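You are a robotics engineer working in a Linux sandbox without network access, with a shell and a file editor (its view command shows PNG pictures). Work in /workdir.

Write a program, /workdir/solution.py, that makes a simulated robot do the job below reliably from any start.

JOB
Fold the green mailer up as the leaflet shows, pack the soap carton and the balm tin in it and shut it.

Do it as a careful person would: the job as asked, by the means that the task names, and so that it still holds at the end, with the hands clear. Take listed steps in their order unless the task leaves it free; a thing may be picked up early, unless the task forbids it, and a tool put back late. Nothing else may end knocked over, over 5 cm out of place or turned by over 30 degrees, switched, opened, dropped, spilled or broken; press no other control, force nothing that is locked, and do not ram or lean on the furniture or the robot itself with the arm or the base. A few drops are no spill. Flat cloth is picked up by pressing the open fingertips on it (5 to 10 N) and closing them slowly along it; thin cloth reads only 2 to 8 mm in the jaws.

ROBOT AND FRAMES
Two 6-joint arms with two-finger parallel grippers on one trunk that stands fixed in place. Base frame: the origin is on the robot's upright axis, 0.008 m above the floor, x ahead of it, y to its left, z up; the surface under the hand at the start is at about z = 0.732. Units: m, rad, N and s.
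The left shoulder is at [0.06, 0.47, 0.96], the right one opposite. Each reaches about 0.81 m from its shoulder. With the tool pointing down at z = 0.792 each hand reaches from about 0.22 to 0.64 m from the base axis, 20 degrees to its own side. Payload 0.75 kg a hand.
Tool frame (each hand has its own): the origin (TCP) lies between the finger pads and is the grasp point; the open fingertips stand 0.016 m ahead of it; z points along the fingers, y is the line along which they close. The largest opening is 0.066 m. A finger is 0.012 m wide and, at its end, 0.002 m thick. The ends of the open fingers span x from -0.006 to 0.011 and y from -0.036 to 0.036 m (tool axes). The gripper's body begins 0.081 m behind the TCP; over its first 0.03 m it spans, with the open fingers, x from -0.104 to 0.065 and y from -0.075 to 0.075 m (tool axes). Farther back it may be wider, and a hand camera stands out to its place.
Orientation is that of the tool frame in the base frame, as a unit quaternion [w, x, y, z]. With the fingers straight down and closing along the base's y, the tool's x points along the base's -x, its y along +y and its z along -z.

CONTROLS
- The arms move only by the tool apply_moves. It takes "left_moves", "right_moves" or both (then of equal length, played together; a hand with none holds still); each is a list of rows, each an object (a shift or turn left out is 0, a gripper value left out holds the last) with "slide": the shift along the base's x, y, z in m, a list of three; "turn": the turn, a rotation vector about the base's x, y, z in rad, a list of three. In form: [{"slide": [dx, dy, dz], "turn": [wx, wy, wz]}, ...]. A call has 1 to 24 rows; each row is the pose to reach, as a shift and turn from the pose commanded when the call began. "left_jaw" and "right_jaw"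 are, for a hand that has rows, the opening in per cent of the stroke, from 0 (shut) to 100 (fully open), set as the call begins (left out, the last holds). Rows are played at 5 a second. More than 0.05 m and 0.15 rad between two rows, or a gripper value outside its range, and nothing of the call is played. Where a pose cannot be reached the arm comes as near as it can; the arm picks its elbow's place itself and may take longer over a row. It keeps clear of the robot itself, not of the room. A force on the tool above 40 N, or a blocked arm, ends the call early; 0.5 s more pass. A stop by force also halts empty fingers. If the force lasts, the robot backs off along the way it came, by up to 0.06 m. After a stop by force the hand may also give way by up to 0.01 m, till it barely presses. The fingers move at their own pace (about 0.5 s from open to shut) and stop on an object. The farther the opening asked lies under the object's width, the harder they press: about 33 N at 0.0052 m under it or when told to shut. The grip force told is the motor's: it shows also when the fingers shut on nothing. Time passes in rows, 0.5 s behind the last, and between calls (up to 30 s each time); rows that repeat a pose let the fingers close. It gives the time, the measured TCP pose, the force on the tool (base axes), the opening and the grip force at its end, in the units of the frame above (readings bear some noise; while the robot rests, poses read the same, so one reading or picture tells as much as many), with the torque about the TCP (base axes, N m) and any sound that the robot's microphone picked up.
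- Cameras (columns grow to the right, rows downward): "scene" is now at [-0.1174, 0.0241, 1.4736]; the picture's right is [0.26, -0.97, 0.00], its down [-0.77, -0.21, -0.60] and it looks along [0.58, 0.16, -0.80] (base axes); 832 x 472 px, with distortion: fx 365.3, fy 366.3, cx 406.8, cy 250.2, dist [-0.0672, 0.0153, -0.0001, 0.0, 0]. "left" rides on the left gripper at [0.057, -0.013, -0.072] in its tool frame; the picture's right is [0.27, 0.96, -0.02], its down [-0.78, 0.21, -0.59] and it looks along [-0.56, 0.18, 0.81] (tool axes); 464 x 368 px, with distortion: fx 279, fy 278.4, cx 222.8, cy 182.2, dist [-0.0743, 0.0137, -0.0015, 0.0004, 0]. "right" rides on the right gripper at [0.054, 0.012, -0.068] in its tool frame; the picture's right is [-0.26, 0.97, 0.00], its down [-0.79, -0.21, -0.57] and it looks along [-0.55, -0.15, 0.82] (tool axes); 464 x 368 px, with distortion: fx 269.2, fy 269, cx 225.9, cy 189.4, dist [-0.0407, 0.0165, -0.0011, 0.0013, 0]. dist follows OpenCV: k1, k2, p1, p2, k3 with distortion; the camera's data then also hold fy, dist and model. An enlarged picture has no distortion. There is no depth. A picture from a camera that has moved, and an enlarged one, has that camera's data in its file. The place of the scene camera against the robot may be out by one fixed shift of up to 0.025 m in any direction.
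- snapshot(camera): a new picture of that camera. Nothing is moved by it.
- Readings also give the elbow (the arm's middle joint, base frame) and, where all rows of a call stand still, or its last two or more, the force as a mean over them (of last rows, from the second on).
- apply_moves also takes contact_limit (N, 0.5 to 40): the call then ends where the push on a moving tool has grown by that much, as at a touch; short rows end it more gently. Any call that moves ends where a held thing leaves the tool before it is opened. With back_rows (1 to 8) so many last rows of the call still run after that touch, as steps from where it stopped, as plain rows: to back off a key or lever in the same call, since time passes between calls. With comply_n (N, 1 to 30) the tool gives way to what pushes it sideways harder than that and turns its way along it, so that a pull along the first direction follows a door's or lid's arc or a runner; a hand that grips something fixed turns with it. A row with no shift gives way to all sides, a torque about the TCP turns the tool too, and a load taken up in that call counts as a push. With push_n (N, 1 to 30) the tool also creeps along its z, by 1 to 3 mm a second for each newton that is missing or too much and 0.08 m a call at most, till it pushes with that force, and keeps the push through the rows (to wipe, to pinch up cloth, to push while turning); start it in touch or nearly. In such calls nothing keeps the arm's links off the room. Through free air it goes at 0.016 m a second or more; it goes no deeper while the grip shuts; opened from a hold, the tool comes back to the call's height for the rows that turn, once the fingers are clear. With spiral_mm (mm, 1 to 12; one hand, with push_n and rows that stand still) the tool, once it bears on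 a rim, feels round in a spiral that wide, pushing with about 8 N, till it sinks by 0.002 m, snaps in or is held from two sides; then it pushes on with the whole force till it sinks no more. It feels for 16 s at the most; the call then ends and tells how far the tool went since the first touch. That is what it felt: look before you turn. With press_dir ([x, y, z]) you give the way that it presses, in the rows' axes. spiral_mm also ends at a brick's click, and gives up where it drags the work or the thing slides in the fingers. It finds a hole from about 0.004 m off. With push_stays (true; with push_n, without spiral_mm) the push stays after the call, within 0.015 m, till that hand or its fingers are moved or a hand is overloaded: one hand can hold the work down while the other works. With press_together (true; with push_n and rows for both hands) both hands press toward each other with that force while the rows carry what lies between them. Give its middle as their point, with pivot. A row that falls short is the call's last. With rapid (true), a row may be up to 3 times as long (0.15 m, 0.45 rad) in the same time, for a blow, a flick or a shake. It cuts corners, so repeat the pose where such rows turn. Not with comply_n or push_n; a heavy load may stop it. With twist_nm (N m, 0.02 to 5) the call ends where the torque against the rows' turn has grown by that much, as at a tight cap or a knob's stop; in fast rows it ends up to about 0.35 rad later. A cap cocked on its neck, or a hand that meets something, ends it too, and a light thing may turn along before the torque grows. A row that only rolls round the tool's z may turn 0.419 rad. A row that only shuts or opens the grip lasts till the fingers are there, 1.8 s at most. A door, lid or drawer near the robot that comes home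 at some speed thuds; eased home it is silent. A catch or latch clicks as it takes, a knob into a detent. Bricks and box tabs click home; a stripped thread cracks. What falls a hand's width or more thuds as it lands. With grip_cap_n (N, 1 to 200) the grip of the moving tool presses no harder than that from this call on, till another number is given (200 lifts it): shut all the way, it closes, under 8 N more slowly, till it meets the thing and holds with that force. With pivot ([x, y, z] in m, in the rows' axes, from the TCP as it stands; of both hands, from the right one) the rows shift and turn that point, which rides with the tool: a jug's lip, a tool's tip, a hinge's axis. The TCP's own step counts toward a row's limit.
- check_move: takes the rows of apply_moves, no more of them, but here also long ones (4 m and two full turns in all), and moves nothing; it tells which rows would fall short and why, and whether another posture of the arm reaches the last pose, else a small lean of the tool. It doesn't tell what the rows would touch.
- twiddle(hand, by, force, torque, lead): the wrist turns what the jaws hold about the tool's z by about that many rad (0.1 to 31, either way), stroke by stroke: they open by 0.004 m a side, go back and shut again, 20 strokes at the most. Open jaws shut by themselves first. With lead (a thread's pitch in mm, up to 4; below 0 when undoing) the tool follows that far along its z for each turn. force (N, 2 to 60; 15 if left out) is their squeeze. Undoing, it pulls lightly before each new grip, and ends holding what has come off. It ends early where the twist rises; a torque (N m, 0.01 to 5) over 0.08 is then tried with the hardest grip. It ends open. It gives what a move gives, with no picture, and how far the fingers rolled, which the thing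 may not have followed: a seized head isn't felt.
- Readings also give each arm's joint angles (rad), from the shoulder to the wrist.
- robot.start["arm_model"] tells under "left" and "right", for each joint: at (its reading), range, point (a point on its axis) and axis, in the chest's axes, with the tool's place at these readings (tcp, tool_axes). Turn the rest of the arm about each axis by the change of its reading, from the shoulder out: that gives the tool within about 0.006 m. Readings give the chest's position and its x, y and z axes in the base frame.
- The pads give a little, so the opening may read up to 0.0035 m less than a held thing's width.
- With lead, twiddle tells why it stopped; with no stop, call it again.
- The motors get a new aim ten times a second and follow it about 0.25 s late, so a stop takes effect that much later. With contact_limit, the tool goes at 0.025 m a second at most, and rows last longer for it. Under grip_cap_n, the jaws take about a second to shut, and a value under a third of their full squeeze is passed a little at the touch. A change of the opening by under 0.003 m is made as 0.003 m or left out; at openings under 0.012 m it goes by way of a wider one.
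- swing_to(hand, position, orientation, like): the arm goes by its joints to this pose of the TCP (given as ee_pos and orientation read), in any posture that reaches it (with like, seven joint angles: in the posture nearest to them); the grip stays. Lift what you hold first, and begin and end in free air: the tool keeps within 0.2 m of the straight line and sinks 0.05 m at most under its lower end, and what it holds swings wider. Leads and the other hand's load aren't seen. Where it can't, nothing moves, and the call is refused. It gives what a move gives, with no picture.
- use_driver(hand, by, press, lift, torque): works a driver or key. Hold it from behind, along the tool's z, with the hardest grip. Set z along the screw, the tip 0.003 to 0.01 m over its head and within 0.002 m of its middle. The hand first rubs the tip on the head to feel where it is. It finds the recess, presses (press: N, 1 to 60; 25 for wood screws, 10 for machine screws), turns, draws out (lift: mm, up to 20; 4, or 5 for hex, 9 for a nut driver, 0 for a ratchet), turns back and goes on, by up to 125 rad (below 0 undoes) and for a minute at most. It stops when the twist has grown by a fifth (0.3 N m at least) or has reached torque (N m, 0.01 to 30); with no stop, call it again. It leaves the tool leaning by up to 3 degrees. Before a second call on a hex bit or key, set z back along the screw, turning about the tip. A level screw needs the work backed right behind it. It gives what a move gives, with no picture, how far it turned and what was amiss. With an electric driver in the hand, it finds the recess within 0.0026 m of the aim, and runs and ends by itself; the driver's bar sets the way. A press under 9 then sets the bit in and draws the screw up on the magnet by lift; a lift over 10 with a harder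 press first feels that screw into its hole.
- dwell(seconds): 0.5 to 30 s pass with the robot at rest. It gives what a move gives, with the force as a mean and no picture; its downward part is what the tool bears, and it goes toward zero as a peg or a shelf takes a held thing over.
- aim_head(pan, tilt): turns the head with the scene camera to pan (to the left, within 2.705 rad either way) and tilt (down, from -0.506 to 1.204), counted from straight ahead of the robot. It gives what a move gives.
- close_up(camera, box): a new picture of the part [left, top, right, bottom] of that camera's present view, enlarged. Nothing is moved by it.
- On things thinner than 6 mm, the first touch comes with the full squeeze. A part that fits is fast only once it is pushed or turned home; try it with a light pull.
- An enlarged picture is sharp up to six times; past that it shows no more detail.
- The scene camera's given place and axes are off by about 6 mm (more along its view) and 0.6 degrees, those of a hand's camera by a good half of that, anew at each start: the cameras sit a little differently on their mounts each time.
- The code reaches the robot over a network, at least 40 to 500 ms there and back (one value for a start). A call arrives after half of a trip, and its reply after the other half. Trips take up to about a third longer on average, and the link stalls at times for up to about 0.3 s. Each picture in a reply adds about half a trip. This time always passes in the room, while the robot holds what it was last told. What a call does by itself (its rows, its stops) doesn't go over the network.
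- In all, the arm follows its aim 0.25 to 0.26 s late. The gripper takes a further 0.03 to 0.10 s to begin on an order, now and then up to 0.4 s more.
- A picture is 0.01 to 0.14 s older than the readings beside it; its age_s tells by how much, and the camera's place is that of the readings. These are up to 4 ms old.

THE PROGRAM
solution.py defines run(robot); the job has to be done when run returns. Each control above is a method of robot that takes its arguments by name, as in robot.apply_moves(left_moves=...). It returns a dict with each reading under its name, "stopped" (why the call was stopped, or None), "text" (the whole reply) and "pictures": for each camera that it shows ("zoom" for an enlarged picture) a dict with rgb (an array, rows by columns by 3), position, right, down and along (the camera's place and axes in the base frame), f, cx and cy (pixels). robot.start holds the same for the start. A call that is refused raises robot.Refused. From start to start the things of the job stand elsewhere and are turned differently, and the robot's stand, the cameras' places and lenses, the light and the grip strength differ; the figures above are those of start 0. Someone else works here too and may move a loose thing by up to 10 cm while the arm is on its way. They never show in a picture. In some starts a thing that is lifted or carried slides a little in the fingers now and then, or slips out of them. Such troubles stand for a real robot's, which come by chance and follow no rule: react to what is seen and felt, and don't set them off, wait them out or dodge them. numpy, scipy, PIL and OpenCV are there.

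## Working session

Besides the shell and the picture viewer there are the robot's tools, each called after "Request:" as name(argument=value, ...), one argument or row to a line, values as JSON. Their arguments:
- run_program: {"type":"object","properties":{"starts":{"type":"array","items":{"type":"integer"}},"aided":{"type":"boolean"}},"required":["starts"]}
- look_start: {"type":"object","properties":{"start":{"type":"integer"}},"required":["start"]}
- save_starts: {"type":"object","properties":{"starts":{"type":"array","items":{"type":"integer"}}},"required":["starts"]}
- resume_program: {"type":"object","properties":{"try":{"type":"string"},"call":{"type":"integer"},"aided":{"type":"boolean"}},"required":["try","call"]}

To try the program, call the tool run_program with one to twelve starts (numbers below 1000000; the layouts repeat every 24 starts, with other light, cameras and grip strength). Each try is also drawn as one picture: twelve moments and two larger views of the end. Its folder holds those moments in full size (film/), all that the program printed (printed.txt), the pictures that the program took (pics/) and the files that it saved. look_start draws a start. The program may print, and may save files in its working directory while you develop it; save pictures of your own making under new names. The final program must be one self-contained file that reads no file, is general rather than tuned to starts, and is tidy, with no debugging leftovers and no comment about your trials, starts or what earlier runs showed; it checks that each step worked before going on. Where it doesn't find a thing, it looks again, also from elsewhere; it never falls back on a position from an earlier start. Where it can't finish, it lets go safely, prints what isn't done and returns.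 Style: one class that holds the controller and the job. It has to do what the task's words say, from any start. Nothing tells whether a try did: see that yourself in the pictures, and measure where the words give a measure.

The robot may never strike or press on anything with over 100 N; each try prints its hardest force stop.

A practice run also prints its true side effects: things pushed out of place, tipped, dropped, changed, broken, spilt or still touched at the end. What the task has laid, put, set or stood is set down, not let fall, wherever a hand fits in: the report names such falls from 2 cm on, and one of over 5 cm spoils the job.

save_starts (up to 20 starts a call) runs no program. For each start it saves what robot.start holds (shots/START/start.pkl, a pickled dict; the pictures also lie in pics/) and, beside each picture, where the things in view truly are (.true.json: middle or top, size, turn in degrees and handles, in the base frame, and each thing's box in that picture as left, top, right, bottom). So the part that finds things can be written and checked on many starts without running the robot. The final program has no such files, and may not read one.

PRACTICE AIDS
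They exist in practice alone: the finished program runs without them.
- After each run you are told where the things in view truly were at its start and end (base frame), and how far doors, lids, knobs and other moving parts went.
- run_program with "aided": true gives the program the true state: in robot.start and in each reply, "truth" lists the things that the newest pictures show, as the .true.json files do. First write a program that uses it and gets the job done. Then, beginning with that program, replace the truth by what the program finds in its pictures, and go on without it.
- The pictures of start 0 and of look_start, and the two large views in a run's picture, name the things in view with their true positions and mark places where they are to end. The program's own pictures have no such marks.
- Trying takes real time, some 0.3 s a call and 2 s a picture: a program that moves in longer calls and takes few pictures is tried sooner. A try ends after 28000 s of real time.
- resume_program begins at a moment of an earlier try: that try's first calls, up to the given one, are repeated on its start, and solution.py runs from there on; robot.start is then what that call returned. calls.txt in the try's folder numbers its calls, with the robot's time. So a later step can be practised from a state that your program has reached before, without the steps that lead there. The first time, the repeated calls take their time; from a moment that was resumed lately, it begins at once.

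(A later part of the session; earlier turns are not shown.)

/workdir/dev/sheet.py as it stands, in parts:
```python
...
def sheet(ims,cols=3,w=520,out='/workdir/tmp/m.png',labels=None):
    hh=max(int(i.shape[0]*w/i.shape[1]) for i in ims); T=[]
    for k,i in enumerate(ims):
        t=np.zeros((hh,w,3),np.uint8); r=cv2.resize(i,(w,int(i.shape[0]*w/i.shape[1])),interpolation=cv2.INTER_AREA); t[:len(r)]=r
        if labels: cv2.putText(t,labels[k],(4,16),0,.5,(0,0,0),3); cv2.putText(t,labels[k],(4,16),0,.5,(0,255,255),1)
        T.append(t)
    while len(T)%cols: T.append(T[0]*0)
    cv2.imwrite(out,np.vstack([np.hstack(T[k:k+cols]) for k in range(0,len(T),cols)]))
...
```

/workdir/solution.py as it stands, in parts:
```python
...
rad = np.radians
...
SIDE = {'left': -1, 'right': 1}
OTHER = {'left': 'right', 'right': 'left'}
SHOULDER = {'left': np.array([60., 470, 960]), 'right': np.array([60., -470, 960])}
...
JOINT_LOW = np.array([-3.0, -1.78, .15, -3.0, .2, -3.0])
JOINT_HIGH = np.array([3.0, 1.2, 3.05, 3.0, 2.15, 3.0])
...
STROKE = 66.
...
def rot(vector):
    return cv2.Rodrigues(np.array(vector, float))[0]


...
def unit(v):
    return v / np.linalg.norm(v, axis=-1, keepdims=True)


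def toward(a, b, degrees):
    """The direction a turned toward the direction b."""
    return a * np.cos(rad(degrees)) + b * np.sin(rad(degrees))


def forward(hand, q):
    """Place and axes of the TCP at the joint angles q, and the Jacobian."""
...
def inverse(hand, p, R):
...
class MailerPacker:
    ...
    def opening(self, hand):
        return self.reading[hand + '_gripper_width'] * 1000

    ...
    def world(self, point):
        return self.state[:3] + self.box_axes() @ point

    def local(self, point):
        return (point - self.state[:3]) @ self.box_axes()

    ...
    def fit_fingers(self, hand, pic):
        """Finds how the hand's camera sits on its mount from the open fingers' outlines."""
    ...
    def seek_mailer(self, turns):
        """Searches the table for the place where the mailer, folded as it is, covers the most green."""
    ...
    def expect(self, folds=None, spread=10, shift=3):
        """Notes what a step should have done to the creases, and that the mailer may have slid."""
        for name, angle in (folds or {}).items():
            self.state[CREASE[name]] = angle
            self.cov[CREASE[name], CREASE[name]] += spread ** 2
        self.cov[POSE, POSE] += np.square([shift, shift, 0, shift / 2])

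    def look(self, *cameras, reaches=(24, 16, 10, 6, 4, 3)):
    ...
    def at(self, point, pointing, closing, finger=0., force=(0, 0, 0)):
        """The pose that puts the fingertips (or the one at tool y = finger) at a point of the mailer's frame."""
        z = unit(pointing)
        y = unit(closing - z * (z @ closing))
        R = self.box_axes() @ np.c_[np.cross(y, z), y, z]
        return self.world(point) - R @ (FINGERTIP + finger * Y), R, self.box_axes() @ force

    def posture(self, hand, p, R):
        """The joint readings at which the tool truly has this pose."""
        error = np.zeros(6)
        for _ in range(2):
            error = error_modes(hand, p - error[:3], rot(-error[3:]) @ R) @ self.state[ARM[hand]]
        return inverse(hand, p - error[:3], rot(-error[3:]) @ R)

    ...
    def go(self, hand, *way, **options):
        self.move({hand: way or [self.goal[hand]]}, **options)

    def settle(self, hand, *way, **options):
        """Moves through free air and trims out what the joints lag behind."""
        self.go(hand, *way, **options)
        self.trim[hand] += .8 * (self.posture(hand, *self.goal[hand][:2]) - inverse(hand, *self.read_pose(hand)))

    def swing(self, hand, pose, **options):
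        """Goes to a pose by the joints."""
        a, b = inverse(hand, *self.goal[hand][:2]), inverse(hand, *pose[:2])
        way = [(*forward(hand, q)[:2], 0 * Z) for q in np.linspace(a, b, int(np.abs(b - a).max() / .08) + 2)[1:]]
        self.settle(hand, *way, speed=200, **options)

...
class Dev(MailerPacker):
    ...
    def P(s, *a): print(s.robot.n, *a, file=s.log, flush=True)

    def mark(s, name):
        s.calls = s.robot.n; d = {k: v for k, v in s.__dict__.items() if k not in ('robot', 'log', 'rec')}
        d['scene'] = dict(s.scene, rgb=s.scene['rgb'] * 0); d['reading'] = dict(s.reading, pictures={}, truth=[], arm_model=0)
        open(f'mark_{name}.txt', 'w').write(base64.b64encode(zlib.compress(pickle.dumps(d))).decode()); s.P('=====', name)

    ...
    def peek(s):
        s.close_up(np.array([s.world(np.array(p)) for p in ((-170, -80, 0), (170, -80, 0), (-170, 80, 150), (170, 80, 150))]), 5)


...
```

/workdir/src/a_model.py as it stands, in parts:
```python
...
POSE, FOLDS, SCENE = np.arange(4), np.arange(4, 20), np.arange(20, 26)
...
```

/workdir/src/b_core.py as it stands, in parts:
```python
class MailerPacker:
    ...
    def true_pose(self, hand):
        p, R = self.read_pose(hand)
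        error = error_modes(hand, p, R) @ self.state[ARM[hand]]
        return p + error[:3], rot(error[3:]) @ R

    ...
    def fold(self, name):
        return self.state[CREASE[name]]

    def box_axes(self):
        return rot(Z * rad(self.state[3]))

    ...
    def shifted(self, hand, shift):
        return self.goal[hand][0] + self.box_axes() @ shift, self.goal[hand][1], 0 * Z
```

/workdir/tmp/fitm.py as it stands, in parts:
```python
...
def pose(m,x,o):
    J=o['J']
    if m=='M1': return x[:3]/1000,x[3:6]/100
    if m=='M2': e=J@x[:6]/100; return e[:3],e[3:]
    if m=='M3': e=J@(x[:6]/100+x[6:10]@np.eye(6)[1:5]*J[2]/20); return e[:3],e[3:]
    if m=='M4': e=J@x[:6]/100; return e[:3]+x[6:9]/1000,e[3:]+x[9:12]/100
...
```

```bash
cd /workdir; cat > src/c_job.py <<'E'
    def margin(self, hand, pose):
        """How far the joints stay from their ends at this pose."""
        q = inverse(hand, *pose[:2])
        return min((q - JOINT_LOW).min(), (JOINT_HIGH - q).min())

    def radial(self, hand, point):
        """The level direction, in the mailer's axes, from the hand's shoulder to a point."""
        return unit((point - self.local(SHOULDER[hand])) * [1, 1, 0])

    # The job

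    def calibrate(self):
        if not self.seek_mailer(np.arange(-180, 180, 8)):
            raise RuntimeError('the mailer was not found')
        for hand in SIDE:
            self.fit_fingers(hand, self.robot.start['pictures'][hand])
            self.look(hand, reaches=(40, 30, 20, 12, 6, 3))
        for hand, s in SIDE.items():
            home = self.goal[hand]
            out = self.radial(hand, 60 * Y)
            span = (60 * Y - self.local(SHOULDER[hand])) @ out
            point = 60 * Y + out * (np.clip(span - 90, 300, 540) - span)
            for height, turn, lean in ((160, 0, 0), (140, 35, 25), (140, -35, -25)):
                ahead = rot(Z * rad(turn)) @ out
                across = np.cross(Z, ahead)
                self.swing(hand, self.at(point + height * Z, toward(toward(-Z, out, 10), across, lean), across), jaws=STROKE)
                self.look(hand, reaches=(40, 30, 20, 12, 6, 3))
            self.park(hand)

    def park(self, hand):
        self.swing(hand, (np.array([330., 110 - 330 * SIDE[hand], 960]), np.c_[-X, Y, -Z], 0 * Z))

    def drag(self, hand, point, shift):
        out = self.radial(hand, point)
        for lean in range(0, 60, 10):
            axes = toward(-Z, out, lean), np.cross(Z, out)
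            if self.margin(hand, self.at(point, *axes)) > .1:
                break
        self.swing(hand, self.at(point + 40 * Z, *axes), jaws=0)
        self.go(hand, self.at(point, *axes), self.at(point, *axes, force=-5 * Z), self.at(point + shift, *axes, force=-5 * Z),
                self.at(point + shift + 30 * Z, *axes), speed=60)
        self.state[:3] = self.world(shift)
        self.expect(shift=15)
E
cat > jobs/j1.py <<'E'
def job(d):
    d.verbose = False
    d.calibrate(); d.mark('cal'); d.verbose = True
    d.drag('left', np.array([0, 90, 3.]), d.local(np.array([275, 240, d.state[2]])))
    d.park('left'); d.look(); d.mark('drag')
    h = 'left'; hinge = np.array([0, 229.5, 0]); u = Y; w = 56.5
    A = lambda tilt, z=3, F=0, gap=66: d.at(hinge + u * (w + 4 - 66) + z * Z, toward(-Z, u, tilt), u, -gap / 2, -F * Z)
    d.swing(h, A(-1.5, 50), jaws=66); d.look(h)
    d.settle(h, A(-1.5, 12), speed=50); d.look(h); d.mark('above')
    d.go(h, A(-1.5), A(-1.5, F=10), speed=30); d.look(h)
    d.go(h, A(-1.5, F=10, gap=60), jaws=40, grip_cap_n=6); g = d.opening(h); d.look(h)
    for t in (10, 25, 50): d.go(h, A(t, F=10, gap=g), speed=40)
    d.peek()
    for t in (25, 0): d.go(h, A(t, F=10, gap=g), speed=40)
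    d.peek()
E
cat > dry.py <<'E'
"kinematic dry run: python3 dry.py START"
import sys,json,os,itertools,pickle; sys.path.insert(0,'/workdir'); os.chdir('/workdir/tmp')
import solution as S; from solution import *
PARTS=np.array([((-25,20),(-75,75),(90,115)),((-108,-62),(-23,23),(115,160)),((45,65),(-22,22),(88,108)),((-62,25),(-35,35),(113,240)),((-25,27),(-60,60),(50,90)),((-12,15),(-40,40),(15,50))],float)
PARTS[:,2]=16-PARTS[:,2,::-1]
PP=[np.array(list(itertools.product(*[np.linspace(a,b,max(2,int((b-a)/8))) for a,b in B]))) for B in PARTS]; PTS=np.vstack(PP); BODY=np.vstack(PP[:4])
dist=lambda P,parts:min(np.linalg.norm(P-np.clip(P,B[:,0],B[:,1]),axis=1).min() for B in parts)
class Dry:
    Refused=KeyError
    def __init__(s,i):
        s.start=pickle.load(open(f'/workdir/shots/{i}/start.pkl','rb')); s.start['truth']=json.load(open(f'/workdir/shots/{i}/pics/000_scene.true.json'))['things']; s.moved=False; s.c={}
    def apply_moves(s,**k):
        d=s.d; s.moved=True; r=dict(d.reading)
        for h in SIDE:
            if h+'_moves' not in k: continue
            rows=k[h+'_moves']; p0=d.command[h][0]-1000*np.array(rows[-1]['slide']); R0=rot(rows[-1]['turn']).T@d.command[h][1]; w={}; q0=inverse(h,p0,R0); o=d.goal[OTHER[h]]
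            for row in rows:
                p,R=p0+1000*np.array(row['slide'])-7*Z,rot(row['turn'])@R0; q=inverse(h,p,R); P=BODY@R.T+p
                for j in range(6):
                    if not JOINT_LOW[j]<q[j]<JOINT_HIGH[j]: w[f'q{j}']=round(q[j],2)
                if abs(q-q0).max()>.5: w['jump']=1
                q0=q
                if np.any((P[:,0]<180)&(P[:,2]<843)): w['deck']=1
                if P[:,2].min()<d.state[2]+8: w['table']=round(P[:,2].min()-d.state[2])
                g=dist((PTS[::3]@R.T+p-o[0])@o[1],PARTS)
                if g<15: w['hands']=min(round(g),w.get('hands',99))
            if w: print(d.robot.n+1,h,w)
            p,R,_=forward(h,d.posture(h,*d.goal[h][:2])); r[h+'_ee_pos']=p/1000; r[h+'_orientation']=np.roll(Rotation.from_matrix(R).as_quat(),1)
            if h+'_jaw' in k: r[h+'_gripper_width']=max(.002,k[h+'_jaw']*.00066)
        return r
    def __getattr__(s,n):
        return lambda **k:dict(s.d.reading,pictures=dict(s.start['pictures'],zoom=s.start['pictures']['scene']))
r=Dry(int(sys.argv[1])); d=r.d=Dev(r); fit=d.fit_mailer
d.look=lambda *a,**k:True; d.require=lambda *a:None; d.dry=True
job(d); print('calls',d.robot.n)
E
cat > lg <<'E'
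#!/bin/bash
d=$(ls -d /workdir/runs/${2:-*}_* | sort | tail -1); cut -c1-${1:-190} $d/log.txt
E
cat > sh.py <<'E'
"sh.py RUN|last PATTERN cols width [slice]"
import sys,glob,os,cv2; sys.path.insert(0,'/workdir/dev'); from sheet import sheet
d=sorted(glob.glob('/workdir/runs/'+('*' if sys.argv[1]=='last' else sys.argv[1]+'_*')))[-1]
fs=sorted(glob.glob(d+'/'+{'fit':'fit_*','zoom':'pics/*zoom*.png','pics':'pics/*.png','film':'film/*'}.get(sys.argv[2],sys.argv[2])))
if len(sys.argv)>5: fs=eval('fs['+sys.argv[5]+']') if ':' in sys.argv[5] else [fs[int(k)] for k in sys.argv[5].split(',')]
sheet([cv2.imread(f) for f in fs],int(sys.argv[3]),int(sys.argv[4]),labels=[os.path.basename(f)[:-4] for f in fs])
E
chmod +x lg; ./mk j1; OMP_NUM_THREADS=1 python3 dry.py 10
```

```text
Traceback (most recent call last):
  File "/workdir/dry.py", line 35, in <module>
    job(d); print('calls',d.robot.n)
    ~~~^^^
  File "/workdir/solution.py", line 577, in job
    d.calibrate(); d.mark('cal'); d.verbose = True
                   ~~~~~~^^^^^^^
  File "/workdir/solution.py", line 532, in mark
    open(f'mark_{name}.txt', 'w').write(base64.b64encode(zlib.compress(pickle.dumps(d))).decode()); s.P('=====', name)
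                                                                       ~~~~~~~~~~~~^^^
_pickle.PicklingError: Can't pickle <function <lambda> at 0x7fa4ad74ea20>: attribute lookup <lambda> on __main__ failed
```

```bash
cd /workdir; sed -i 's/d.dry=True/d.dry=True; d.mark=lambda n:print(d.robot.n,"==",n)/' dry.py; echo 'export OMP_NUM_THREADS=1' >> ~/.bashrc; OMP_NUM_THREADS=1 python3 dry.py 10
```

```text
10 == cal
13 == drag
15 == above
20 left {'table': 4}
calls 24
```

Request:
run_program(
  starts=[10],
  aided=true,
)

```text
start 10: the program ran to its end; ended at 69 s after 37 calls; force stops 0; side effects: order box flap is still touched; picture: runs/026_start10/film.png
truly, at the start (base frame, m): green mailer middle [0.331, 0.165, 0.737], turned -88.0 degrees; soap carton middle [0.331, -0.12, 0.755], turned 168.0 degrees; green mailer inside top [0.335, 0.165, 0.738], turned -88.0 degrees; balm tin middle [0.357, -0.193, 0.754], turned -92.0 degrees; order board middle [0.344, -0.174, 0.74], turned -168.0 degrees; green mailer right inner wall middle [0.337, -0.029, 0.737], turned to 0.0 degrees (shut 90.0, open 0.0); green mailer right wall top middle [0.336, 0.005, 0.737], turned to 0.0 degrees (shut 90.0, open 0.0); green mailer left outer wall middle [0.327, 0.29, 0.737], turned to -0.0 degrees (shut 90.0, open 0.0); green mailer left back ear middle [0.414, 0.283, 0.737], turned to 0.0 degrees (shut 90.0, open 0.0); green mailer back wall middle [0.419, 0.168, 0.737], turned to -0.0 degrees (shut 90.0, open 0.0); green mailer right outer wall middle [0.335, 0.04, 0.737], turned to -0.0 degrees (shut 90.0, open 0.0); green mailer left wall top middle [0.326, 0.325, 0.737], turned to 0.0 degrees (shut 90.0, open 0.0); green mailer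 left front ear middle [0.241, 0.277, 0.737], turned to -0.0 degrees (shut 90.0, open 0.0); green mailer front wall middle [0.243, 0.163, 0.737], turned to 0.0 degrees (shut 90.0, open 0.0); green mailer left inner wall middle [0.325, 0.359, 0.737], turned to 0.0 degrees (shut 90.0, open 0.0); green mailer right front ear middle [0.248, 0.048, 0.737], turned to -0.0 degrees (shut 90.0, open 0.0)
truly, at the end (base frame, m): green mailer middle [0.304, 0.212, 0.737], turned -85.0 degrees; soap carton middle [0.331, -0.12, 0.755], turned 168.0 degrees; green mailer inside top [0.308, 0.213, 0.739], turned -85.0 degrees; balm tin middle [0.357, -0.193, 0.754], turned -92.0 degrees; green mailer tuck flap middle [0.56, 0.237, 0.737], turned to 0.0 degrees (shut 90.0, open 0.0); green mailer lid middle [0.478, 0.229, 0.737], turned to -0.1 degrees (shut 90.0, open 0.0); green mailer right lid wing middle [0.488, 0.124, 0.737], turned to 0.1 degrees (shut 90.0, open 0.0); green mailer left lid wing middle [0.468, 0.334, 0.737], turned to 0.0 degrees (shut 90.0, open 0.0); green mailer back wall middle [0.392, 0.221, 0.737], turned to -0.0 degrees (shut 90.0, open 0.0); mailer leaflet middle [0.727, 0.31, 0.868], turned -71.0 degrees; green mailer right back ear middle [0.401, 0.106, 0.737], turned to 0.1 degrees (shut 90.0, open 0.0); green mailer left back ear middle [0.379, 0.335, 0.737], turned to 0.0 degrees (shut 90.0, open 0.0); order board middle [0.344, -0.174, 0.74], turned -168.0 degrees; green mailer right outer wall middle [0.316, 0.088, 0.737], turned to -0.0 degrees (shut 90.0, open 0.0); green mailer left outer wall middle [0.292, 0.337, 0.737], turned to -0.0 degrees (shut 90.0, open 0.0); green mailer right wall top middle [0.319, 0.053, 0.737], turned to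 0.0 degrees (shut 90.0, open 0.0)
truly, parts that move: green mailer right inner wall turns from 90 (shut) to 0 (open) degrees: 0 at the start, 0 to 0 on the way, 0 at the end; green mailer right wall top turns from 90 (shut) to 0 (open) degrees: 0 at the start, 0 to 0 on the way, 0 at the end; green mailer left outer wall turns from 90 (shut) to 0 (open) degrees: -0 at the start, -0 to -0 on the way, -0 at the end; green mailer left back ear turns from 90 (shut) to 0 (open) degrees: 0 at the start, 0 to 0 on the way, 0 at the end; green mailer back wall turns from 90 (shut) to 0 (open) degrees: -0 at the start, -0 to -0 on the way, -0 at the end; green mailer right outer wall turns from 90 (shut) to 0 (open) degrees: -0 at the start, -0 to -0 on the way, -0 at the end; green mailer left wall top turns from 90 (shut) to 0 (open) degrees: 0 at the start, 0 to 0 on the way, -0 at the end; green mailer left front ear turns from 90 (shut) to 0 (open) degrees: -0 at the start, -0 to -0 on the way, 0 at the end
```

```bash
cd /workdir; ./lg
```

```text
1   fit 222/240 335,173,734,-89  | M331,165,-88,t0 
2   fit 170/170 318,156,728,-89  | M331,165,-88,t0 
3   fit 49/50 322,160,728,-88  | M331,165,-88,t0 
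5   fit 139/143 319,163,731,-88  | M331,165,-88,t0 
7   fit 102/106 319,163,731,-88  | M331,165,-88,t0 
10   fit 119/123 319,163,731,-88  | M331,165,-88,t0 
13   fit 165/168 322,165,734,-88  | M331,165,-88,t0 
15   fit 153/154 322,165,734,-88  | M331,165,-88,t0 
17   fit 113/113 322,165,733,-88  | M331,165,-88,t0 
18 ===== cal
19 l -2,90,42 e-2,0,-1 F-8,-9,3 w0 M331,165,-88,t0 
20 l -76,46,32 e0,0,-1 F0,-1,-8 w0 M297,212,-85,t0 
21 l -199,57,212 e-1,0,1 F2,9,0 w0 M297,212,-85,t0 
22   fit 210/217 287,213,733,-85  | M297,212,-85,t0 
22 ===== drag
23 l 2,257,48 e2,0,-1 F-10,-15,3 w66 M297,212,-85,t0 
24   fit 44/44 287,212,733,-85  | M297,212,-85,t0 
25 l 0,256,10 e0,-1,-1 F-5,-8,5 w66 M297,212,-85,t0 
26   fit 44/44 288,212,733,-85  | M297,212,-85,t0 
26 ===== above
27 l -1,256,2 e-1,-1,0 F0,-1,16 w66 M298,212,-85,t0 
28   fit 43/43 288,212,733,-85  | M298,212,-85,t0 
29 l -1,254,3 e-1,0,1 F5,7,6 w63 M298,212,-85,t0 
30   fit 41/41 288,212,733,-85  | M298,212,-85,t0 
31 l -1,254,9 e-1,-1,1 F5,9,10 w62 M298,212,-85,t0 tuck=13
32 l -3,249,14 e-3,-3,-2 F2,2,6 w42 M302,212,-85,t0 tuck=4
33 l -2,242,21 e-2,-2,-6 F1,3,8 w41 M302,213,-84,t0 tuck=4
35 l -3,250,13 e-3,-2,-3 F-9,-13,15 w42 M303,212,-84,t0 tuck=4
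36 l -2,253,3 e-2,-2,0 F-9,-15,17 w38 M304,212,-85,t0 
```

```bash
cd /workdir; cat > jobs/j2.py <<'E'
def flip(d, h, hinge, u, w, sg, tilts, F=14, cap=7, speed=100, t0=-2):
    A = lambda tilt, z=3, F=0, gap=66: d.at(hinge + u * (w + 4 - 66) + z * Z, toward(-Z, u, tilt), u * sg, -sg * gap / 2, -F * Z)
    d.verbose = False
    d.swing(h, A(t0, 50), jaws=66); d.look(h)
    for t in tilts:
        d.verbose = False
        d.settle(h, A(t0, 40), A(t0, 10), speed=50)
        d.go(h, A(t0), A(t0, F=F), speed=30)
        d.verbose = True
        d.go(h, A(t0, F=F, gap=62), jaws=40, grip_cap_n=cap); g = d.opening(h); d.P('tilt', np.degrees(d.true_pose(h)[1][2, 1]) * sg)
        d.go(h, *[A(a, F=F, gap=g) for a in np.linspace(0, t, 5)[1:]], speed=speed)
        d.go(h, A(t, 12), A(t, 60), jaws=66); d.peek()
    d.go(h, A(0, 90))


def job(d):
    flip(d, 'left', 229.5 * Y, Y, 56.5, 1, (45, 45, 45)); d.mark('tuck')
    d.expect({'tuck': 40}); d.look()
    flip(d, 'left', -163.1 * X, -X, 62.6, 1, (45, 45))
    d.expect({'left inner': 30}); d.look()
    flip(d, 'right', 163.1 * X, X, 62.6, -1, (45, 45))
E
./mk j2 026 above;  python3 dry.py 10
```

```text
026_start10 call 26
46 == tuck
65 right {'q1': np.float64(1.48), 'q4': np.float64(2.17)}
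66 right {'q1': np.float64(1.3), 'q4': np.float64(2.23)}
68 right {'q1': np.float64(1.24), 'q4': np.float64(2.15)}
71 right {'q1': np.float64(1.48), 'q4': np.float64(2.17)}
72 right {'q1': np.float64(1.3), 'q4': np.float64(2.23)}
74 right {'q1': np.float64(1.21)}
calls 74
```

Request:
resume_program(
  try="026_start10",
  call=26,
  aided=true,
)

```text
start 10: the program ran to its end; ended at 128 s after 44 calls; force stops 0; side effects: order box right roll is still touched; order box right inner is still touched; picture: runs/027_start10/film.png
truly, at the start (base frame, m): green mailer middle [0.331, 0.165, 0.737], turned -88.0 degrees; soap carton middle [0.331, -0.12, 0.755], turned 168.0 degrees; green mailer inside top [0.335, 0.165, 0.738], turned -88.0 degrees; balm tin middle [0.357, -0.193, 0.754], turned -92.0 degrees; order board middle [0.344, -0.174, 0.74], turned -168.0 degrees; green mailer right inner wall middle [0.337, -0.029, 0.737], turned to 0.0 degrees (shut 90.0, open 0.0); green mailer right wall top middle [0.336, 0.005, 0.737], turned to 0.0 degrees (shut 90.0, open 0.0); green mailer left outer wall middle [0.327, 0.29, 0.737], turned to -0.0 degrees (shut 90.0, open 0.0); green mailer left back ear middle [0.414, 0.283, 0.737], turned to 0.0 degrees (shut 90.0, open 0.0); green mailer back wall middle [0.419, 0.168, 0.737], turned to -0.0 degrees (shut 90.0, open 0.0); green mailer right outer wall middle [0.335, 0.04, 0.737], turned to -0.0 degrees (shut 90.0, open 0.0); green mailer left wall top middle [0.326, 0.325, 0.737], turned to 0.0 degrees (shut 90.0, open 0.0); green mailer left front ear middle [0.241, 0.277, 0.737], turned to -0.0 degrees (shut 90.0, open 0.0); green mailer front wall middle [0.243, 0.163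, 0.737], turned to 0.0 degrees (shut 90.0, open 0.0); green mailer left inner wall middle [0.325, 0.359, 0.737], turned to 0.0 degrees (shut 90.0, open 0.0); green mailer right front ear middle [0.248, 0.048, 0.737], turned to -0.0 degrees (shut 90.0, open 0.0)
truly, at the end (base frame, m): green mailer middle [0.311, 0.217, 0.737], turned -79.0 degrees; soap carton middle [0.331, -0.12, 0.755], turned 168.0 degrees; green mailer inside top [0.315, 0.218, 0.739], turned -79.0 degrees; balm tin middle [0.357, -0.193, 0.754], turned -92.0 degrees; green mailer right inner wall middle [0.349, 0.027, 0.742], turned to 9.1 degrees (shut 90.0, open 0.0); green mailer right wall top middle [0.342, 0.06, 0.737], turned to 0.3 degrees (shut 90.0, open 0.0); green mailer right outer wall middle [0.336, 0.095, 0.737], turned to -0.1 degrees (shut 90.0, open 0.0); green mailer left inner wall middle [0.274, 0.406, 0.747], turned to 18.6 degrees (shut 90.0, open 0.0); green mailer left wall top middle [0.281, 0.374, 0.737], turned to -0.9 degrees (shut 90.0, open 0.0); green mailer right back ear middle [0.419, 0.121, 0.737], turned to 0.6 degrees (shut 90.0, open 0.0); green mailer right front ear middle [0.249, 0.088, 0.737], turned to 0.9 degrees (shut 90.0, open 0.0); green mailer left outer wall middle [0.287, 0.34, 0.737], turned to 0.3 degrees (shut 90.0, open 0.0); green mailer left back ear middle [0.374, 0.347, 0.737], turned to 0.8 degrees (shut 90.0, open 0.0); green mailer left front ear middle [0.204, 0.313, 0.737], turned to 0.6 degrees (shut 90.0, open 0.0); green mailer right lid wing middle [0.503, 0.148, 0.737], turned to 0.8 degrees (shut 90.0, open 0.0); order board middle [0.344, -0.174, 0.74], turned -168.0 degrees
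truly, parts that move: green mailer right inner wall turns from 90 (shut) to 0 (open) degrees: 0 at the start, 0 to 9.1 on the way, 9.1 at the end; green mailer right wall top turns from 90 (shut) to 0 (open) degrees: 0 at the start, 0 to 0.7 on the way, 0.3 at the end; green mailer left outer wall turns from 90 (shut) to 0 (open) degrees: -0 at the start, -2.4 to 3.6 on the way, 0.3 at the end; green mailer left back ear turns from 90 (shut) to 0 (open) degrees: 0 at the start, 0 to 1.1 on the way, 0.8 at the end; green mailer back wall turns from 90 (shut) to 0 (open) degrees: -0 at the start, -0.7 to -0 on the way, -0.1 at the end; green mailer right outer wall turns from 90 (shut) to 0 (open) degrees: -0 at the start, -0.2 to 2.6 on the way, -0.1 at the end; green mailer left wall top turns from 90 (shut) to 0 (open) degrees: 0 at the start, -6.7 to 0.2 on the way, -0.9 at the end; green mailer left front ear turns from 90 (shut) to 0 (open) degrees: -0 at the start, -3 to 1 on the way, 0.6 at the end
```

```bash
cd /workdir; ./lg
```

```text
28   fit 45/45 288,212,733,-85  | M297,212,-85,t0 
31 l -2,255,2 e-2,0,0 F8,12,10 w61 M297,212,-85,t0 
31 tilt -2.272387478425299
32 l 0,241,19 e0,-4,-6 F0,-2,12 w40 M301,212,-85,t0 tuck=7
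33 l 0,249,83 e0,1,0 F8,8,-9 w66 M300,212,-85,t0 tuck=7
37 l 2,256,2 e2,1,1 F11,16,8 w61 M299,212,-85,t0 tuck=7
37 tilt -1.8772634503391
38 l 2,246,24 e2,1,0 F3,2,14 w53 M296,211,-85,t0 tuck=53
39 l 0,248,83 e0,1,0 F9,9,-8 w66 M294,211,-84,t0 tuck=23
43 l 1,252,2 e1,-3,0 F-2,-4,11 w50 M295,211,-84,t0 tuck=22
43 tilt -2.524023776462708
44 l 3,243,22 e3,1,2 F0,-3,20 w48 M295,211,-84,t0 tuck=70
45 l -2,252,84 e-2,4,1 F8,9,-8 w66 M298,213,-84,t0 tuck=33
47 l -1,259,92 e-1,2,2 F-9,-16,0 w66 M298,213,-84,t0 tuck=33
47 ===== tuck
48   fit 212/219 289,213,733,-84 tuck=36 | M298,213,-84,t0 tuck=33
50   fit 64/64 289,213,733,-84 tuck=36 | M298,213,-84,t0 tuck=33
53 l -197,-2,2 e-3,-2,0 F-6,-6,34 w65 M299,214,-84,t0 tuck=33
53 tilt -2.2047703143062605
54 l -187,-6,20 e-1,-6,-6 F-6,-5,4 w40 M296,221,-84,t0 
55 l -187,-5,81 e0,-5,-2 F5,5,-10 w66 M299,215,-83,t9 LfE=-3 Lo=4 Ro=3 tuck=33
59 l -194,-1,2 e1,-1,0 F-1,-3,33 w58 M314,213,-80,t0 LbE=1 LfE=1 tuck=33
59 tilt -2.1532367217964214
60 l -182,-1,26 e2,-1,2 F-2,-5,29 w58 M314,213,-80,t0 LbE=1 LfE=1 Li=48 RfE=1
61 l -187,-3,81 e0,-3,-2 F7,4,-9 w66 M313,218,-79,t9 LbE=1 LfE=1 Li=19 Lo=-2 Lt=-7 RfE=1
63 l -194,1,91 e2,1,1 F4,8,-3 w66 M311,218,-79,t0 LW=1 Li=19 tuck=33
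64   fit 205/214 302,217,733,-79 tuck=35 Li=18 | M311,218,-79,t0 LW=1 Li=19 tuck=33
66   fit 64/64 301,217,733,-79 tuck=35 Li=18 | M311,218,-79,t0 Li=19
69 r 194,1,2 e-1,1,0 F11,-8,18 w62 M311,217,-79,t0 Li=19
69 tilt -2.0272021523742803
70 r 194,1,7 e0,0,0 F8,-6,16 w62 M311,217,-79,t0 Li=19 Ri=9 right hand out of reach, approached as far as the arm can: row 2 (row 2: joint 2 at its end (1 is at the shoul
70    ~~~~^^^^^^^^^^^^^^^^^^^^^^^^^^^^^^^^^^^^^^^^^^^^^^
  File "solution.py", line 585, in flip
    d.go(h, *[A(a, F=F, gap=g) for a in np.linspace(0, t, 5)[1:]], speed=speed)
    ~~~~^^^^^^^^^^^^^^^^^^^^^^^^^^^^^^^^^^^^^^^^^^^^^^^^^^^^^^^^^^^^^^^^^^^^^^^
  File "solution.py", line 434, in go
    self.move({hand: way or [self.goal[hand]]}, **options)
    ~~~~~~~~~^^^^^^^^^^^^^^^^^^^^^^^^^^^^^^^^^^^^^^^^^^^^^
  File "solution.py", line 540, in move
    try: super().move(ways, **k)
         ~~~~~~~~~~~~^^^^^^^^^^^
  File "solution.py", line 431, in move
    raise RuntimeError(f"a move was cut short ({self.reading['stopped'] or 'out of reach'})")
RuntimeError: a move was cut short (out of reach)
```

```bash
cd /workdir; cat > jobs/j3.py <<'E'
def job(d):
    h = 'left'; u = Y; sg = 1; hinge = 229.5 * Y
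    d.expect({'tuck': 35}); d.look('scene', h)
    A = lambda tilt, z=3, F=0, gap=66: d.at(hinge - 3 * u + z * Z, toward(-Z, u, tilt), u * sg, -sg * gap / 2, -F * Z)
    d.settle(h, A(0, 40), A(0, 10), speed=50)
    d.go(h, A(0), A(0, F=10), speed=30)
    for k in range(4):
        for _ in range(8):
            g = max(0, d.opening(h) - 10)
            d.go(h, A(0, F=10, gap=g), A(0, F=10, gap=g), jaws=g, grip_cap_n=7)
            if d.opening(h) > g + 4 or g == 0: break
        g = d.opening(h)
        if g < 8: break
        d.go(h, *[A(a, F=10, gap=g) for a in (10, 20, 30, 40, 50)])
        d.robot.dwell(seconds=5); g = d.opening(h)
        d.go(h, *[A(a, F=5, gap=g + 25) for a in (50, 40, 30, 20, 10, 0)], jaws=min(66, g + 25))
    d.peek(); d.mark('grip')
E
./mk j3 027 tuck;  python3 dry.py 10
```

```text
027_start10 call 47
57 == grip
calls 57
```

Request:
resume_program(
  try="027_start10",
  call=47,
  aided=true,
)

```text
start 10: the program ran to its end; ended at 119 s after 18 calls; force stops 0; side effects: order box lid is still touched; order box flap is still touched; picture: runs/028_start10/film.png
truly, at the start (base frame, m): green mailer middle [0.331, 0.165, 0.737], turned -88.0 degrees; soap carton middle [0.331, -0.12, 0.755], turned 168.0 degrees; green mailer inside top [0.335, 0.165, 0.738], turned -88.0 degrees; balm tin middle [0.357, -0.193, 0.754], turned -92.0 degrees; order board middle [0.344, -0.174, 0.74], turned -168.0 degrees; green mailer right inner wall middle [0.337, -0.029, 0.737], turned to 0.0 degrees (shut 90.0, open 0.0); green mailer right wall top middle [0.336, 0.005, 0.737], turned to 0.0 degrees (shut 90.0, open 0.0); green mailer left outer wall middle [0.327, 0.29, 0.737], turned to -0.0 degrees (shut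 90.0, open 0.0); green mailer left back ear middle [0.414, 0.283, 0.737], turned to 0.0 degrees (shut 90.0, open 0.0); green mailer back wall middle [0.419, 0.168, 0.737], turned to -0.0 degrees (shut 90.0, open 0.0); green mailer right outer wall middle [0.335, 0.04, 0.737], turned to -0.0 degrees (shut 90.0, open 0.0); green mailer left wall top middle [0.326, 0.325, 0.737], turned to 0.0 degrees (shut 90.0, open 0.0); green mailer left front ear middle [0.241, 0.277, 0.737], turned to -0.0 degrees (shut 90.0, open 0.0); green mailer front wall middle [0.243, 0.163, 0.737], turned to 0.0 degrees (shut 90.0, open 0.0); green mailer left inner wall middle [0.325, 0.359, 0.737], turned to 0.0 degrees (shut 90.0, open 0.0); green mailer right front ear middle [0.248, 0.048, 0.737], turned to -0.0 degrees (shut 90.0, open 0.0)
truly, at the end (base frame, m): green mailer middle [0.3, 0.215, 0.737], turned -84.0 degrees; soap carton middle [0.331, -0.12, 0.755], turned 168.0 degrees; green mailer inside top [0.304, 0.215, 0.739], turned -84.0 degrees; balm tin middle [0.357, -0.193, 0.754], turned -92.0 degrees; green mailer tuck flap middle [0.528, 0.239, 0.765], turned to 87.9 degrees (shut 90.0, open 0.0); green mailer lid middle [0.473, 0.233, 0.737], turned to 0.0 degrees (shut 90.0, open 0.0); green mailer right lid wing middle [0.485, 0.129, 0.737], turned to 0.3 degrees (shut 90.0, open 0.0); green mailer left lid wing middle [0.462, 0.338, 0.737], turned to 0.1 degrees (shut 90.0, open 0.0); green mailer back wall middle [0.387, 0.224, 0.737], turned to -0.0 degrees (shut 90.0, open 0.0); green mailer right back ear middle [0.398, 0.11, 0.737], turned to 0.2 degrees (shut 90.0, open 0.0); green mailer left back ear middle [0.373, 0.338, 0.737], turned to 0.0 degrees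 (shut 90.0, open 0.0); mailer leaflet middle [0.727, 0.31, 0.868], turned -71.0 degrees; order board middle [0.344, -0.174, 0.74], turned -168.0 degrees; green mailer right outer wall middle [0.313, 0.09, 0.737], turned to -0.0 degrees (shut 90.0, open 0.0); green mailer left outer wall middle [0.286, 0.339, 0.737], turned to -0.0 degrees (shut 90.0, open 0.0); green mailer right wall top middle [0.317, 0.056, 0.737], turned to 0.0 degrees (shut 90.0, open 0.0)
truly, parts that move: green mailer right inner wall turns from 90 (shut) to 0 (open) degrees: 0 at the start, 0 to 0 on the way, 0 at the end; green mailer right wall top turns from 90 (shut) to 0 (open) degrees: 0 at the start, 0 to 0 on the way, 0 at the end; green mailer left outer wall turns from 90 (shut) to 0 (open) degrees: -0 at the start, -0 to -0 on the way, -0 at the end; green mailer left back ear turns from 90 (shut) to 0 (open) degrees: 0 at the start, 0 to 0 on the way, 0 at the end; green mailer back wall turns from 90 (shut) to 0 (open) degrees: -0 at the start, -0 to -0 on the way, -0 at the end; green mailer right outer wall turns from 90 (shut) to 0 (open) degrees: -0 at the start, -0 to -0 on the way, -0 at the end; green mailer left wall top turns from 90 (shut) to 0 (open) degrees: 0 at the start, 0 to 0 on the way, 0 at the end; green mailer left front ear turns from 90 (shut) to 0 (open) degrees: -0 at the start, -0 to -0 on the way, -0 at the end
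```

```bash
cd /workdir; ./lg; head -2 runs/027*/calls.txt; tail -1 runs/027*/calls.txt
```

```text
49   fit 255/262 289,213,733,-84 tuck=34 | M298,213,-84,t0 tuck=33
50 l 0,261,12 e0,2,2 F2,3,5 w66 M298,213,-84,t0 tuck=33
51 l -2,261,3 e-2,1,0 F7,12,16 w66 M298,213,-84,t0 tuck=33
52 l -2,256,3 e-2,1,0 F8,14,6 w56 M299,213,-84,t0 tuck=33
53 l -2,251,4 e-2,2,1 F9,14,6 w47 M299,213,-84,t0 tuck=34
54 l -3,249,3 e-3,4,0 F8,15,7 w44 M297,211,-83,t0 tuck=36
55 l 0,241,21 e0,0,1 F1,-2,15 w42 M299,214,-84,t0 tuck=88
57 l -1,262,4 e-1,2,1 F-8,-11,8 w66 M299,216,-84,t0 tuck=50
58 l -2,255,3 e-2,1,0 F3,5,8 w56 M298,215,-84,t0 tuck=50
59 l -2,251,3 e-2,1,0 F8,12,6 w46 M298,215,-84,t0 tuck=50
60 l -2,246,4 e-2,2,1 F7,13,6 w37 M298,215,-84,t0 tuck=50
61 l -2,241,3 e-2,1,0 F8,14,6 w26 M299,215,-84,t0 tuck=60
62 l -2,236,3 e-2,2,0 F6,10,8 w16 M299,215,-84,t0 tuck=71
63 l -1,230,4 e-1,1,1 F6,10,8 w3 M300,215,-84,t0 tuck=86
64 l -2,230,4 e-2,3,1 F5,9,7 w2 M300,215,-84,t0 tuck=88
65 ===== grip
1 0.1 s snapshot
2 4.4 s snapshot
70 127.6 s apply_moves
```

```bash
cd /workdir; cat >> src/c_job.py <<'E'

    def carry(self, hand, x, y, turn):
        """Slides the gripped mailer over the table."""
        p, R, _ = self.goal[hand]
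        p, R = self.local(p), self.box_axes().T @ R
        way = []
        for self.state[POSE] in np.linspace(self.state[POSE], [x, y, self.state[2], turn], 6):
            way.append((self.world(p), self.box_axes() @ R, 0 * Z))
        self.go(hand, *way, speed=60)
        self.expect(shift=10)

    def brace(self, hand, point, pointing, closing):
        """Holds the mailer down with shut fingertips."""
        self.swing(hand, self.at(point + 70 * Z - 40 * pointing, pointing, closing), jaws=0)
        self.settle(hand, self.at(point + 15 * Z, pointing, closing))
        self.go(hand, self.at(point, pointing, closing), self.at(point, pointing, closing, force=-12 * Z), speed=40)
E
cat > jobs/j4.py <<'E'
def job(d):
    h = 'left'
    d.expect({'tuck': 88})
    d.go(h, d.shifted(h, 0 * Z), jaws=0, grip_cap_n=200)
    d.go(h, d.shifted(h, 4 * Z))
    d.carry(h, 275, 240, -80); d.look()
    d.brace('right', np.array([84, -10, 3.]), toward(-X, -Z, 30), -Y); d.look(); d.mark('brace')
    arc = lambda a: d.at(56.5 * Y + 1.5 * Z + 172 * toward(Y, Z, a), toward(-Z, Y, a * .35), Y)
    for a in (20, 45, 90, 120, 130, 138):
        now = d.fold('back'); d.go(h, *[arc(b) for b in np.linspace(now, a, 6)[1:]], speed=80); d.expect({'back': a, 'tuck': 90 - .65 * a}); 
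        if a in (45, 120): d.peek()
    d.peek(); d.robot.dwell(seconds=8); d.mark('over')
    d.go(h, *[arc(b) for b in np.linspace(135, 80, 8)[1:]], speed=80)
    d.go(h, d.goal[h], d.goal[h], jaws=50); d.go(h, d.shifted(h, 70 * Z - 30 * Y))
    d.expect({'back': 80, 'tuck': 30, 'lid': 0}); d.look(); d.mark('back')
E
./mk j4 028 grip;  python3 dry.py 10
```

```text
028_start10 call 65
72 right {'table': -25}
72 == brace
82 == over
85 == back
calls 85
```

```bash
cd /workdir; sed -i 's/            if w: print(d.robot.n+1,h,w)/            if w: print(d.robot.n+1,h,{a:float(b) for a,b in w.items()},np.degrees(q).round())/' dry.py; python3 dry.py 10
```

```text
72 right {'table': -25.0} [  60.   63.   71.   98.   33. -125.]
72 == brace
82 == over
85 == back
calls 85
```

```bash
cd /workdir; sed -i 's/np.array(\[84, -10, 3.\]), toward(-X, -Z, 30)/np.array([108, -5, 3.]), toward(-X, -Z, 40)/' jobs/j4.py; sed -i 's/^r=Dry/S.STIFFNESS*=1e6; r=Dry/' dry.py; ./mk j4 028 grip;  python3 dry.py 10
```

```text
028_start10 call 65
72 == brace
82 == over
85 == back
calls 85
```

Request:
resume_program(
  try="028_start10",
  call=65,
  aided=true,
)

```text
start 10: the program ran to its end; ended at 164 s after 23 calls; force stops 0; side effects: order box right side is still touched; picture: runs/029_start10/film.png
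truly, at the start (base frame, m): green mailer middle [0.331, 0.165, 0.737], turned -88.0 degrees; soap carton middle [0.331, -0.12, 0.755], turned 168.0 degrees; green mailer inside top [0.335, 0.165, 0.738], turned -88.0 degrees; balm tin middle [0.357, -0.193, 0.754], turned -92.0 degrees; order board middle [0.344, -0.174, 0.74], turned -168.0 degrees; green mailer right inner wall middle [0.337, -0.029, 0.737], turned to 0.0 degrees (shut 90.0, open 0.0); green mailer right wall top middle [0.336, 0.005, 0.737], turned to 0.0 degrees (shut 90.0, open 0.0); green mailer left outer wall middle [0.327, 0.29, 0.737], turned to -0.0 degrees (shut 90.0, open 0.0); green mailer left back ear middle [0.414, 0.283, 0.737], turned to 0.0 degrees (shut 90.0, open 0.0); green mailer back wall middle [0.419, 0.168, 0.737], turned to -0.0 degrees (shut 90.0, open 0.0); green mailer right outer wall middle [0.335, 0.04, 0.737], turned to -0.0 degrees (shut 90.0, open 0.0); green mailer left wall top middle [0.326, 0.325, 0.737], turned to 0.0 degrees (shut 90.0, open 0.0); green mailer left front ear middle [0.241, 0.277, 0.737], turned to -0.0 degrees (shut 90.0, open 0.0); green mailer front wall middle [0.243, 0.163, 0.737], turned to 0.0 degrees (shut 90.0, open 0.0); green mailer left inner wall middle [0.325, 0.359, 0.737], turned to 0.0 degrees (shut 90.0, open 0.0); green mailer right front ear middle [0.248, 0.048, 0.737], turned to -0.0 degrees (shut 90.0, open 0.0)
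truly, at the end (base frame, m): green mailer middle [0.283, 0.233, 0.737], turned -79.0 degrees; soap carton middle [0.331, -0.12, 0.755], turned 168.0 degrees; green mailer inside top [0.287, 0.233, 0.739], turned -79.0 degrees; balm tin middle [0.357, -0.193, 0.754], turned -92.0 degrees; green mailer right outer wall middle [0.307, 0.11, 0.737], turned to -0.0 degrees (shut 90.0, open 0.0); green mailer right wall top middle [0.314, 0.076, 0.737], turned to 0.1 degrees (shut 90.0, open 0.0); green mailer right back ear middle [0.371, 0.133, 0.765], turned to 0.1 degrees (shut 90.0, open 0.0); green mailer tuck flap middle [0.372, 0.25, 0.932], turned to 16.2 degrees (shut 90.0, open 0.0); green mailer right inner wall middle [0.32, 0.042, 0.737], turned to -0.0 degrees (shut 90.0, open 0.0); green mailer right front ear middle [0.22, 0.103, 0.737], turned to 0.5 degrees (shut 90.0, open 0.0); green mailer right lid wing middle [0.388, 0.146, 0.851], turned to 0.3 degrees (shut 90.0, open 0.0); green mailer back wall middle [0.349, 0.246, 0.767], turned to 69.6 degrees (shut 90.0, open 0.0); green mailer front wall middle [0.197, 0.216, 0.737], turned to 0.0 degrees (shut 90.0, open 0.0); green mailer lid middle [0.368, 0.249, 0.85], turned to 11.9 degrees (shut 90.0, open 0.0); green mailer left lid wing middle [0.348, 0.352, 0.851], turned to 0.1 degrees (shut 90.0, open 0.0); green mailer left outer wall middle [0.259, 0.355, 0.737], turned to -0.0 degrees (shut 90.0, open 0.0)
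truly, parts that move: green mailer right inner wall turns from 90 (shut) to 0 (open) degrees: 0 at the start, 0 to 0 on the way, -0 at the end; green mailer right wall top turns from 90 (shut) to 0 (open) degrees: 0 at the start, 0 to 0.1 on the way, 0.1 at the end; green mailer left outer wall turns from 90 (shut) to 0 (open) degrees: -0 at the start, -0 to -0 on the way, -0 at the end; green mailer left back ear turns from 90 (shut) to 0 (open) degrees: 0 at the start, 0 to 0 on the way, 0 at the end; green mailer back wall turns from 90 (shut) to 0 (open) degrees: -0 at the start, -0 to 123.4 on the way, 69.6 at the end; green mailer right outer wall turns from 90 (shut) to 0 (open) degrees: -0 at the start, -0 to 0.5 on the way, -0 at the end; green mailer left wall top turns from 90 (shut) to 0 (open) degrees: 0 at the start, 0 to 0 on the way, 0 at the end; green mailer left front ear turns from 90 (shut) to 0 (open) degrees: -0 at the start, -0 to 0.1 on the way, 0.1 at the end
```

```bash
cd /workdir; ./lg; python3 sh.py last zoom 3 500
```

```text
66 l 0,230,6 e0,4,3 F-5,-7,-2 w2 M300,213,-84,t0 lid=1 tuck=88
67 l 0,230,7 e0,4,0 F9,13,-7 w2 M300,213,-84,t0 lid=1 tuck=88
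68 l 1,225,4 e1,-1,-3 F9,13,-6 w2 M283,233,-79,t0 tuck=89
69   fit 182/189 273,233,733,-79 tuck=87 | M283,233,-79,t0 tuck=89
71 r 137,-4,104 e-1,1,5 F9,-8,4 w0 M283,233,-79,t0 tuck=89
72 r 108,-4,19 e0,1,1 F9,-7,7 w0 M283,233,-79,t0 tuck=89
73 r 106,-4,8 e-2,1,5 F-4,3,17 w0 M283,233,-79,t0 tuck=89
74   fit 148/153 273,233,733,-79 tuck=87 | M283,233,-79,t0 tuck=89
74 ===== brace
75 l -2,220,57 e-2,2,-3 F8,13,-8 w2 M283,233,-79,t0 b=12 lid=10 tuck=75
76 l -2,182,121 e-2,4,-2 F8,12,-6 w2 M282,233,-79,t0 b=35 lid=12 tuck=59
78 l -1,62,178 e-1,5,4 F9,6,-2 w2 M282,233,-79,t0 b=82 lid=10 tuck=31
79 l 0,-29,152 e0,1,1 F-2,-2,10 w2 M282,233,-79,t1 b=102 lid=28 tuck=4
81 l -1,-55,134 e-1,-1,1 F-1,-2,7 w2 M282,233,-79,t0 b=114 lid=27 tuck=-3
82 l -1,-72,117 e-1,-1,0 F-9,1,6 w2 M282,233,-79,t0 b=123 lid=25 tuck=-8
84 ===== over
85 l -2,90,173 e-2,4,2 F-11,-5,3 w2 M283,233,-79,t0 b=68 lid=17 tuck=34
86 l 0,89,172 e0,2,1 F-6,-3,2 w50 M283,233,-79,t0 b=69 lid=12 tuck=16
87 l 0,57,241 e0,0,1 F0,1,-7 w50 M283,233,-79,t0 b=70 lid=12 tuck=16
88   fit 135/144 273,232,733,-79 b=68 lid=13 tuck=17 | M283,233,-79,t0 b=70 lid=12 tuck=16
88 ===== back
```

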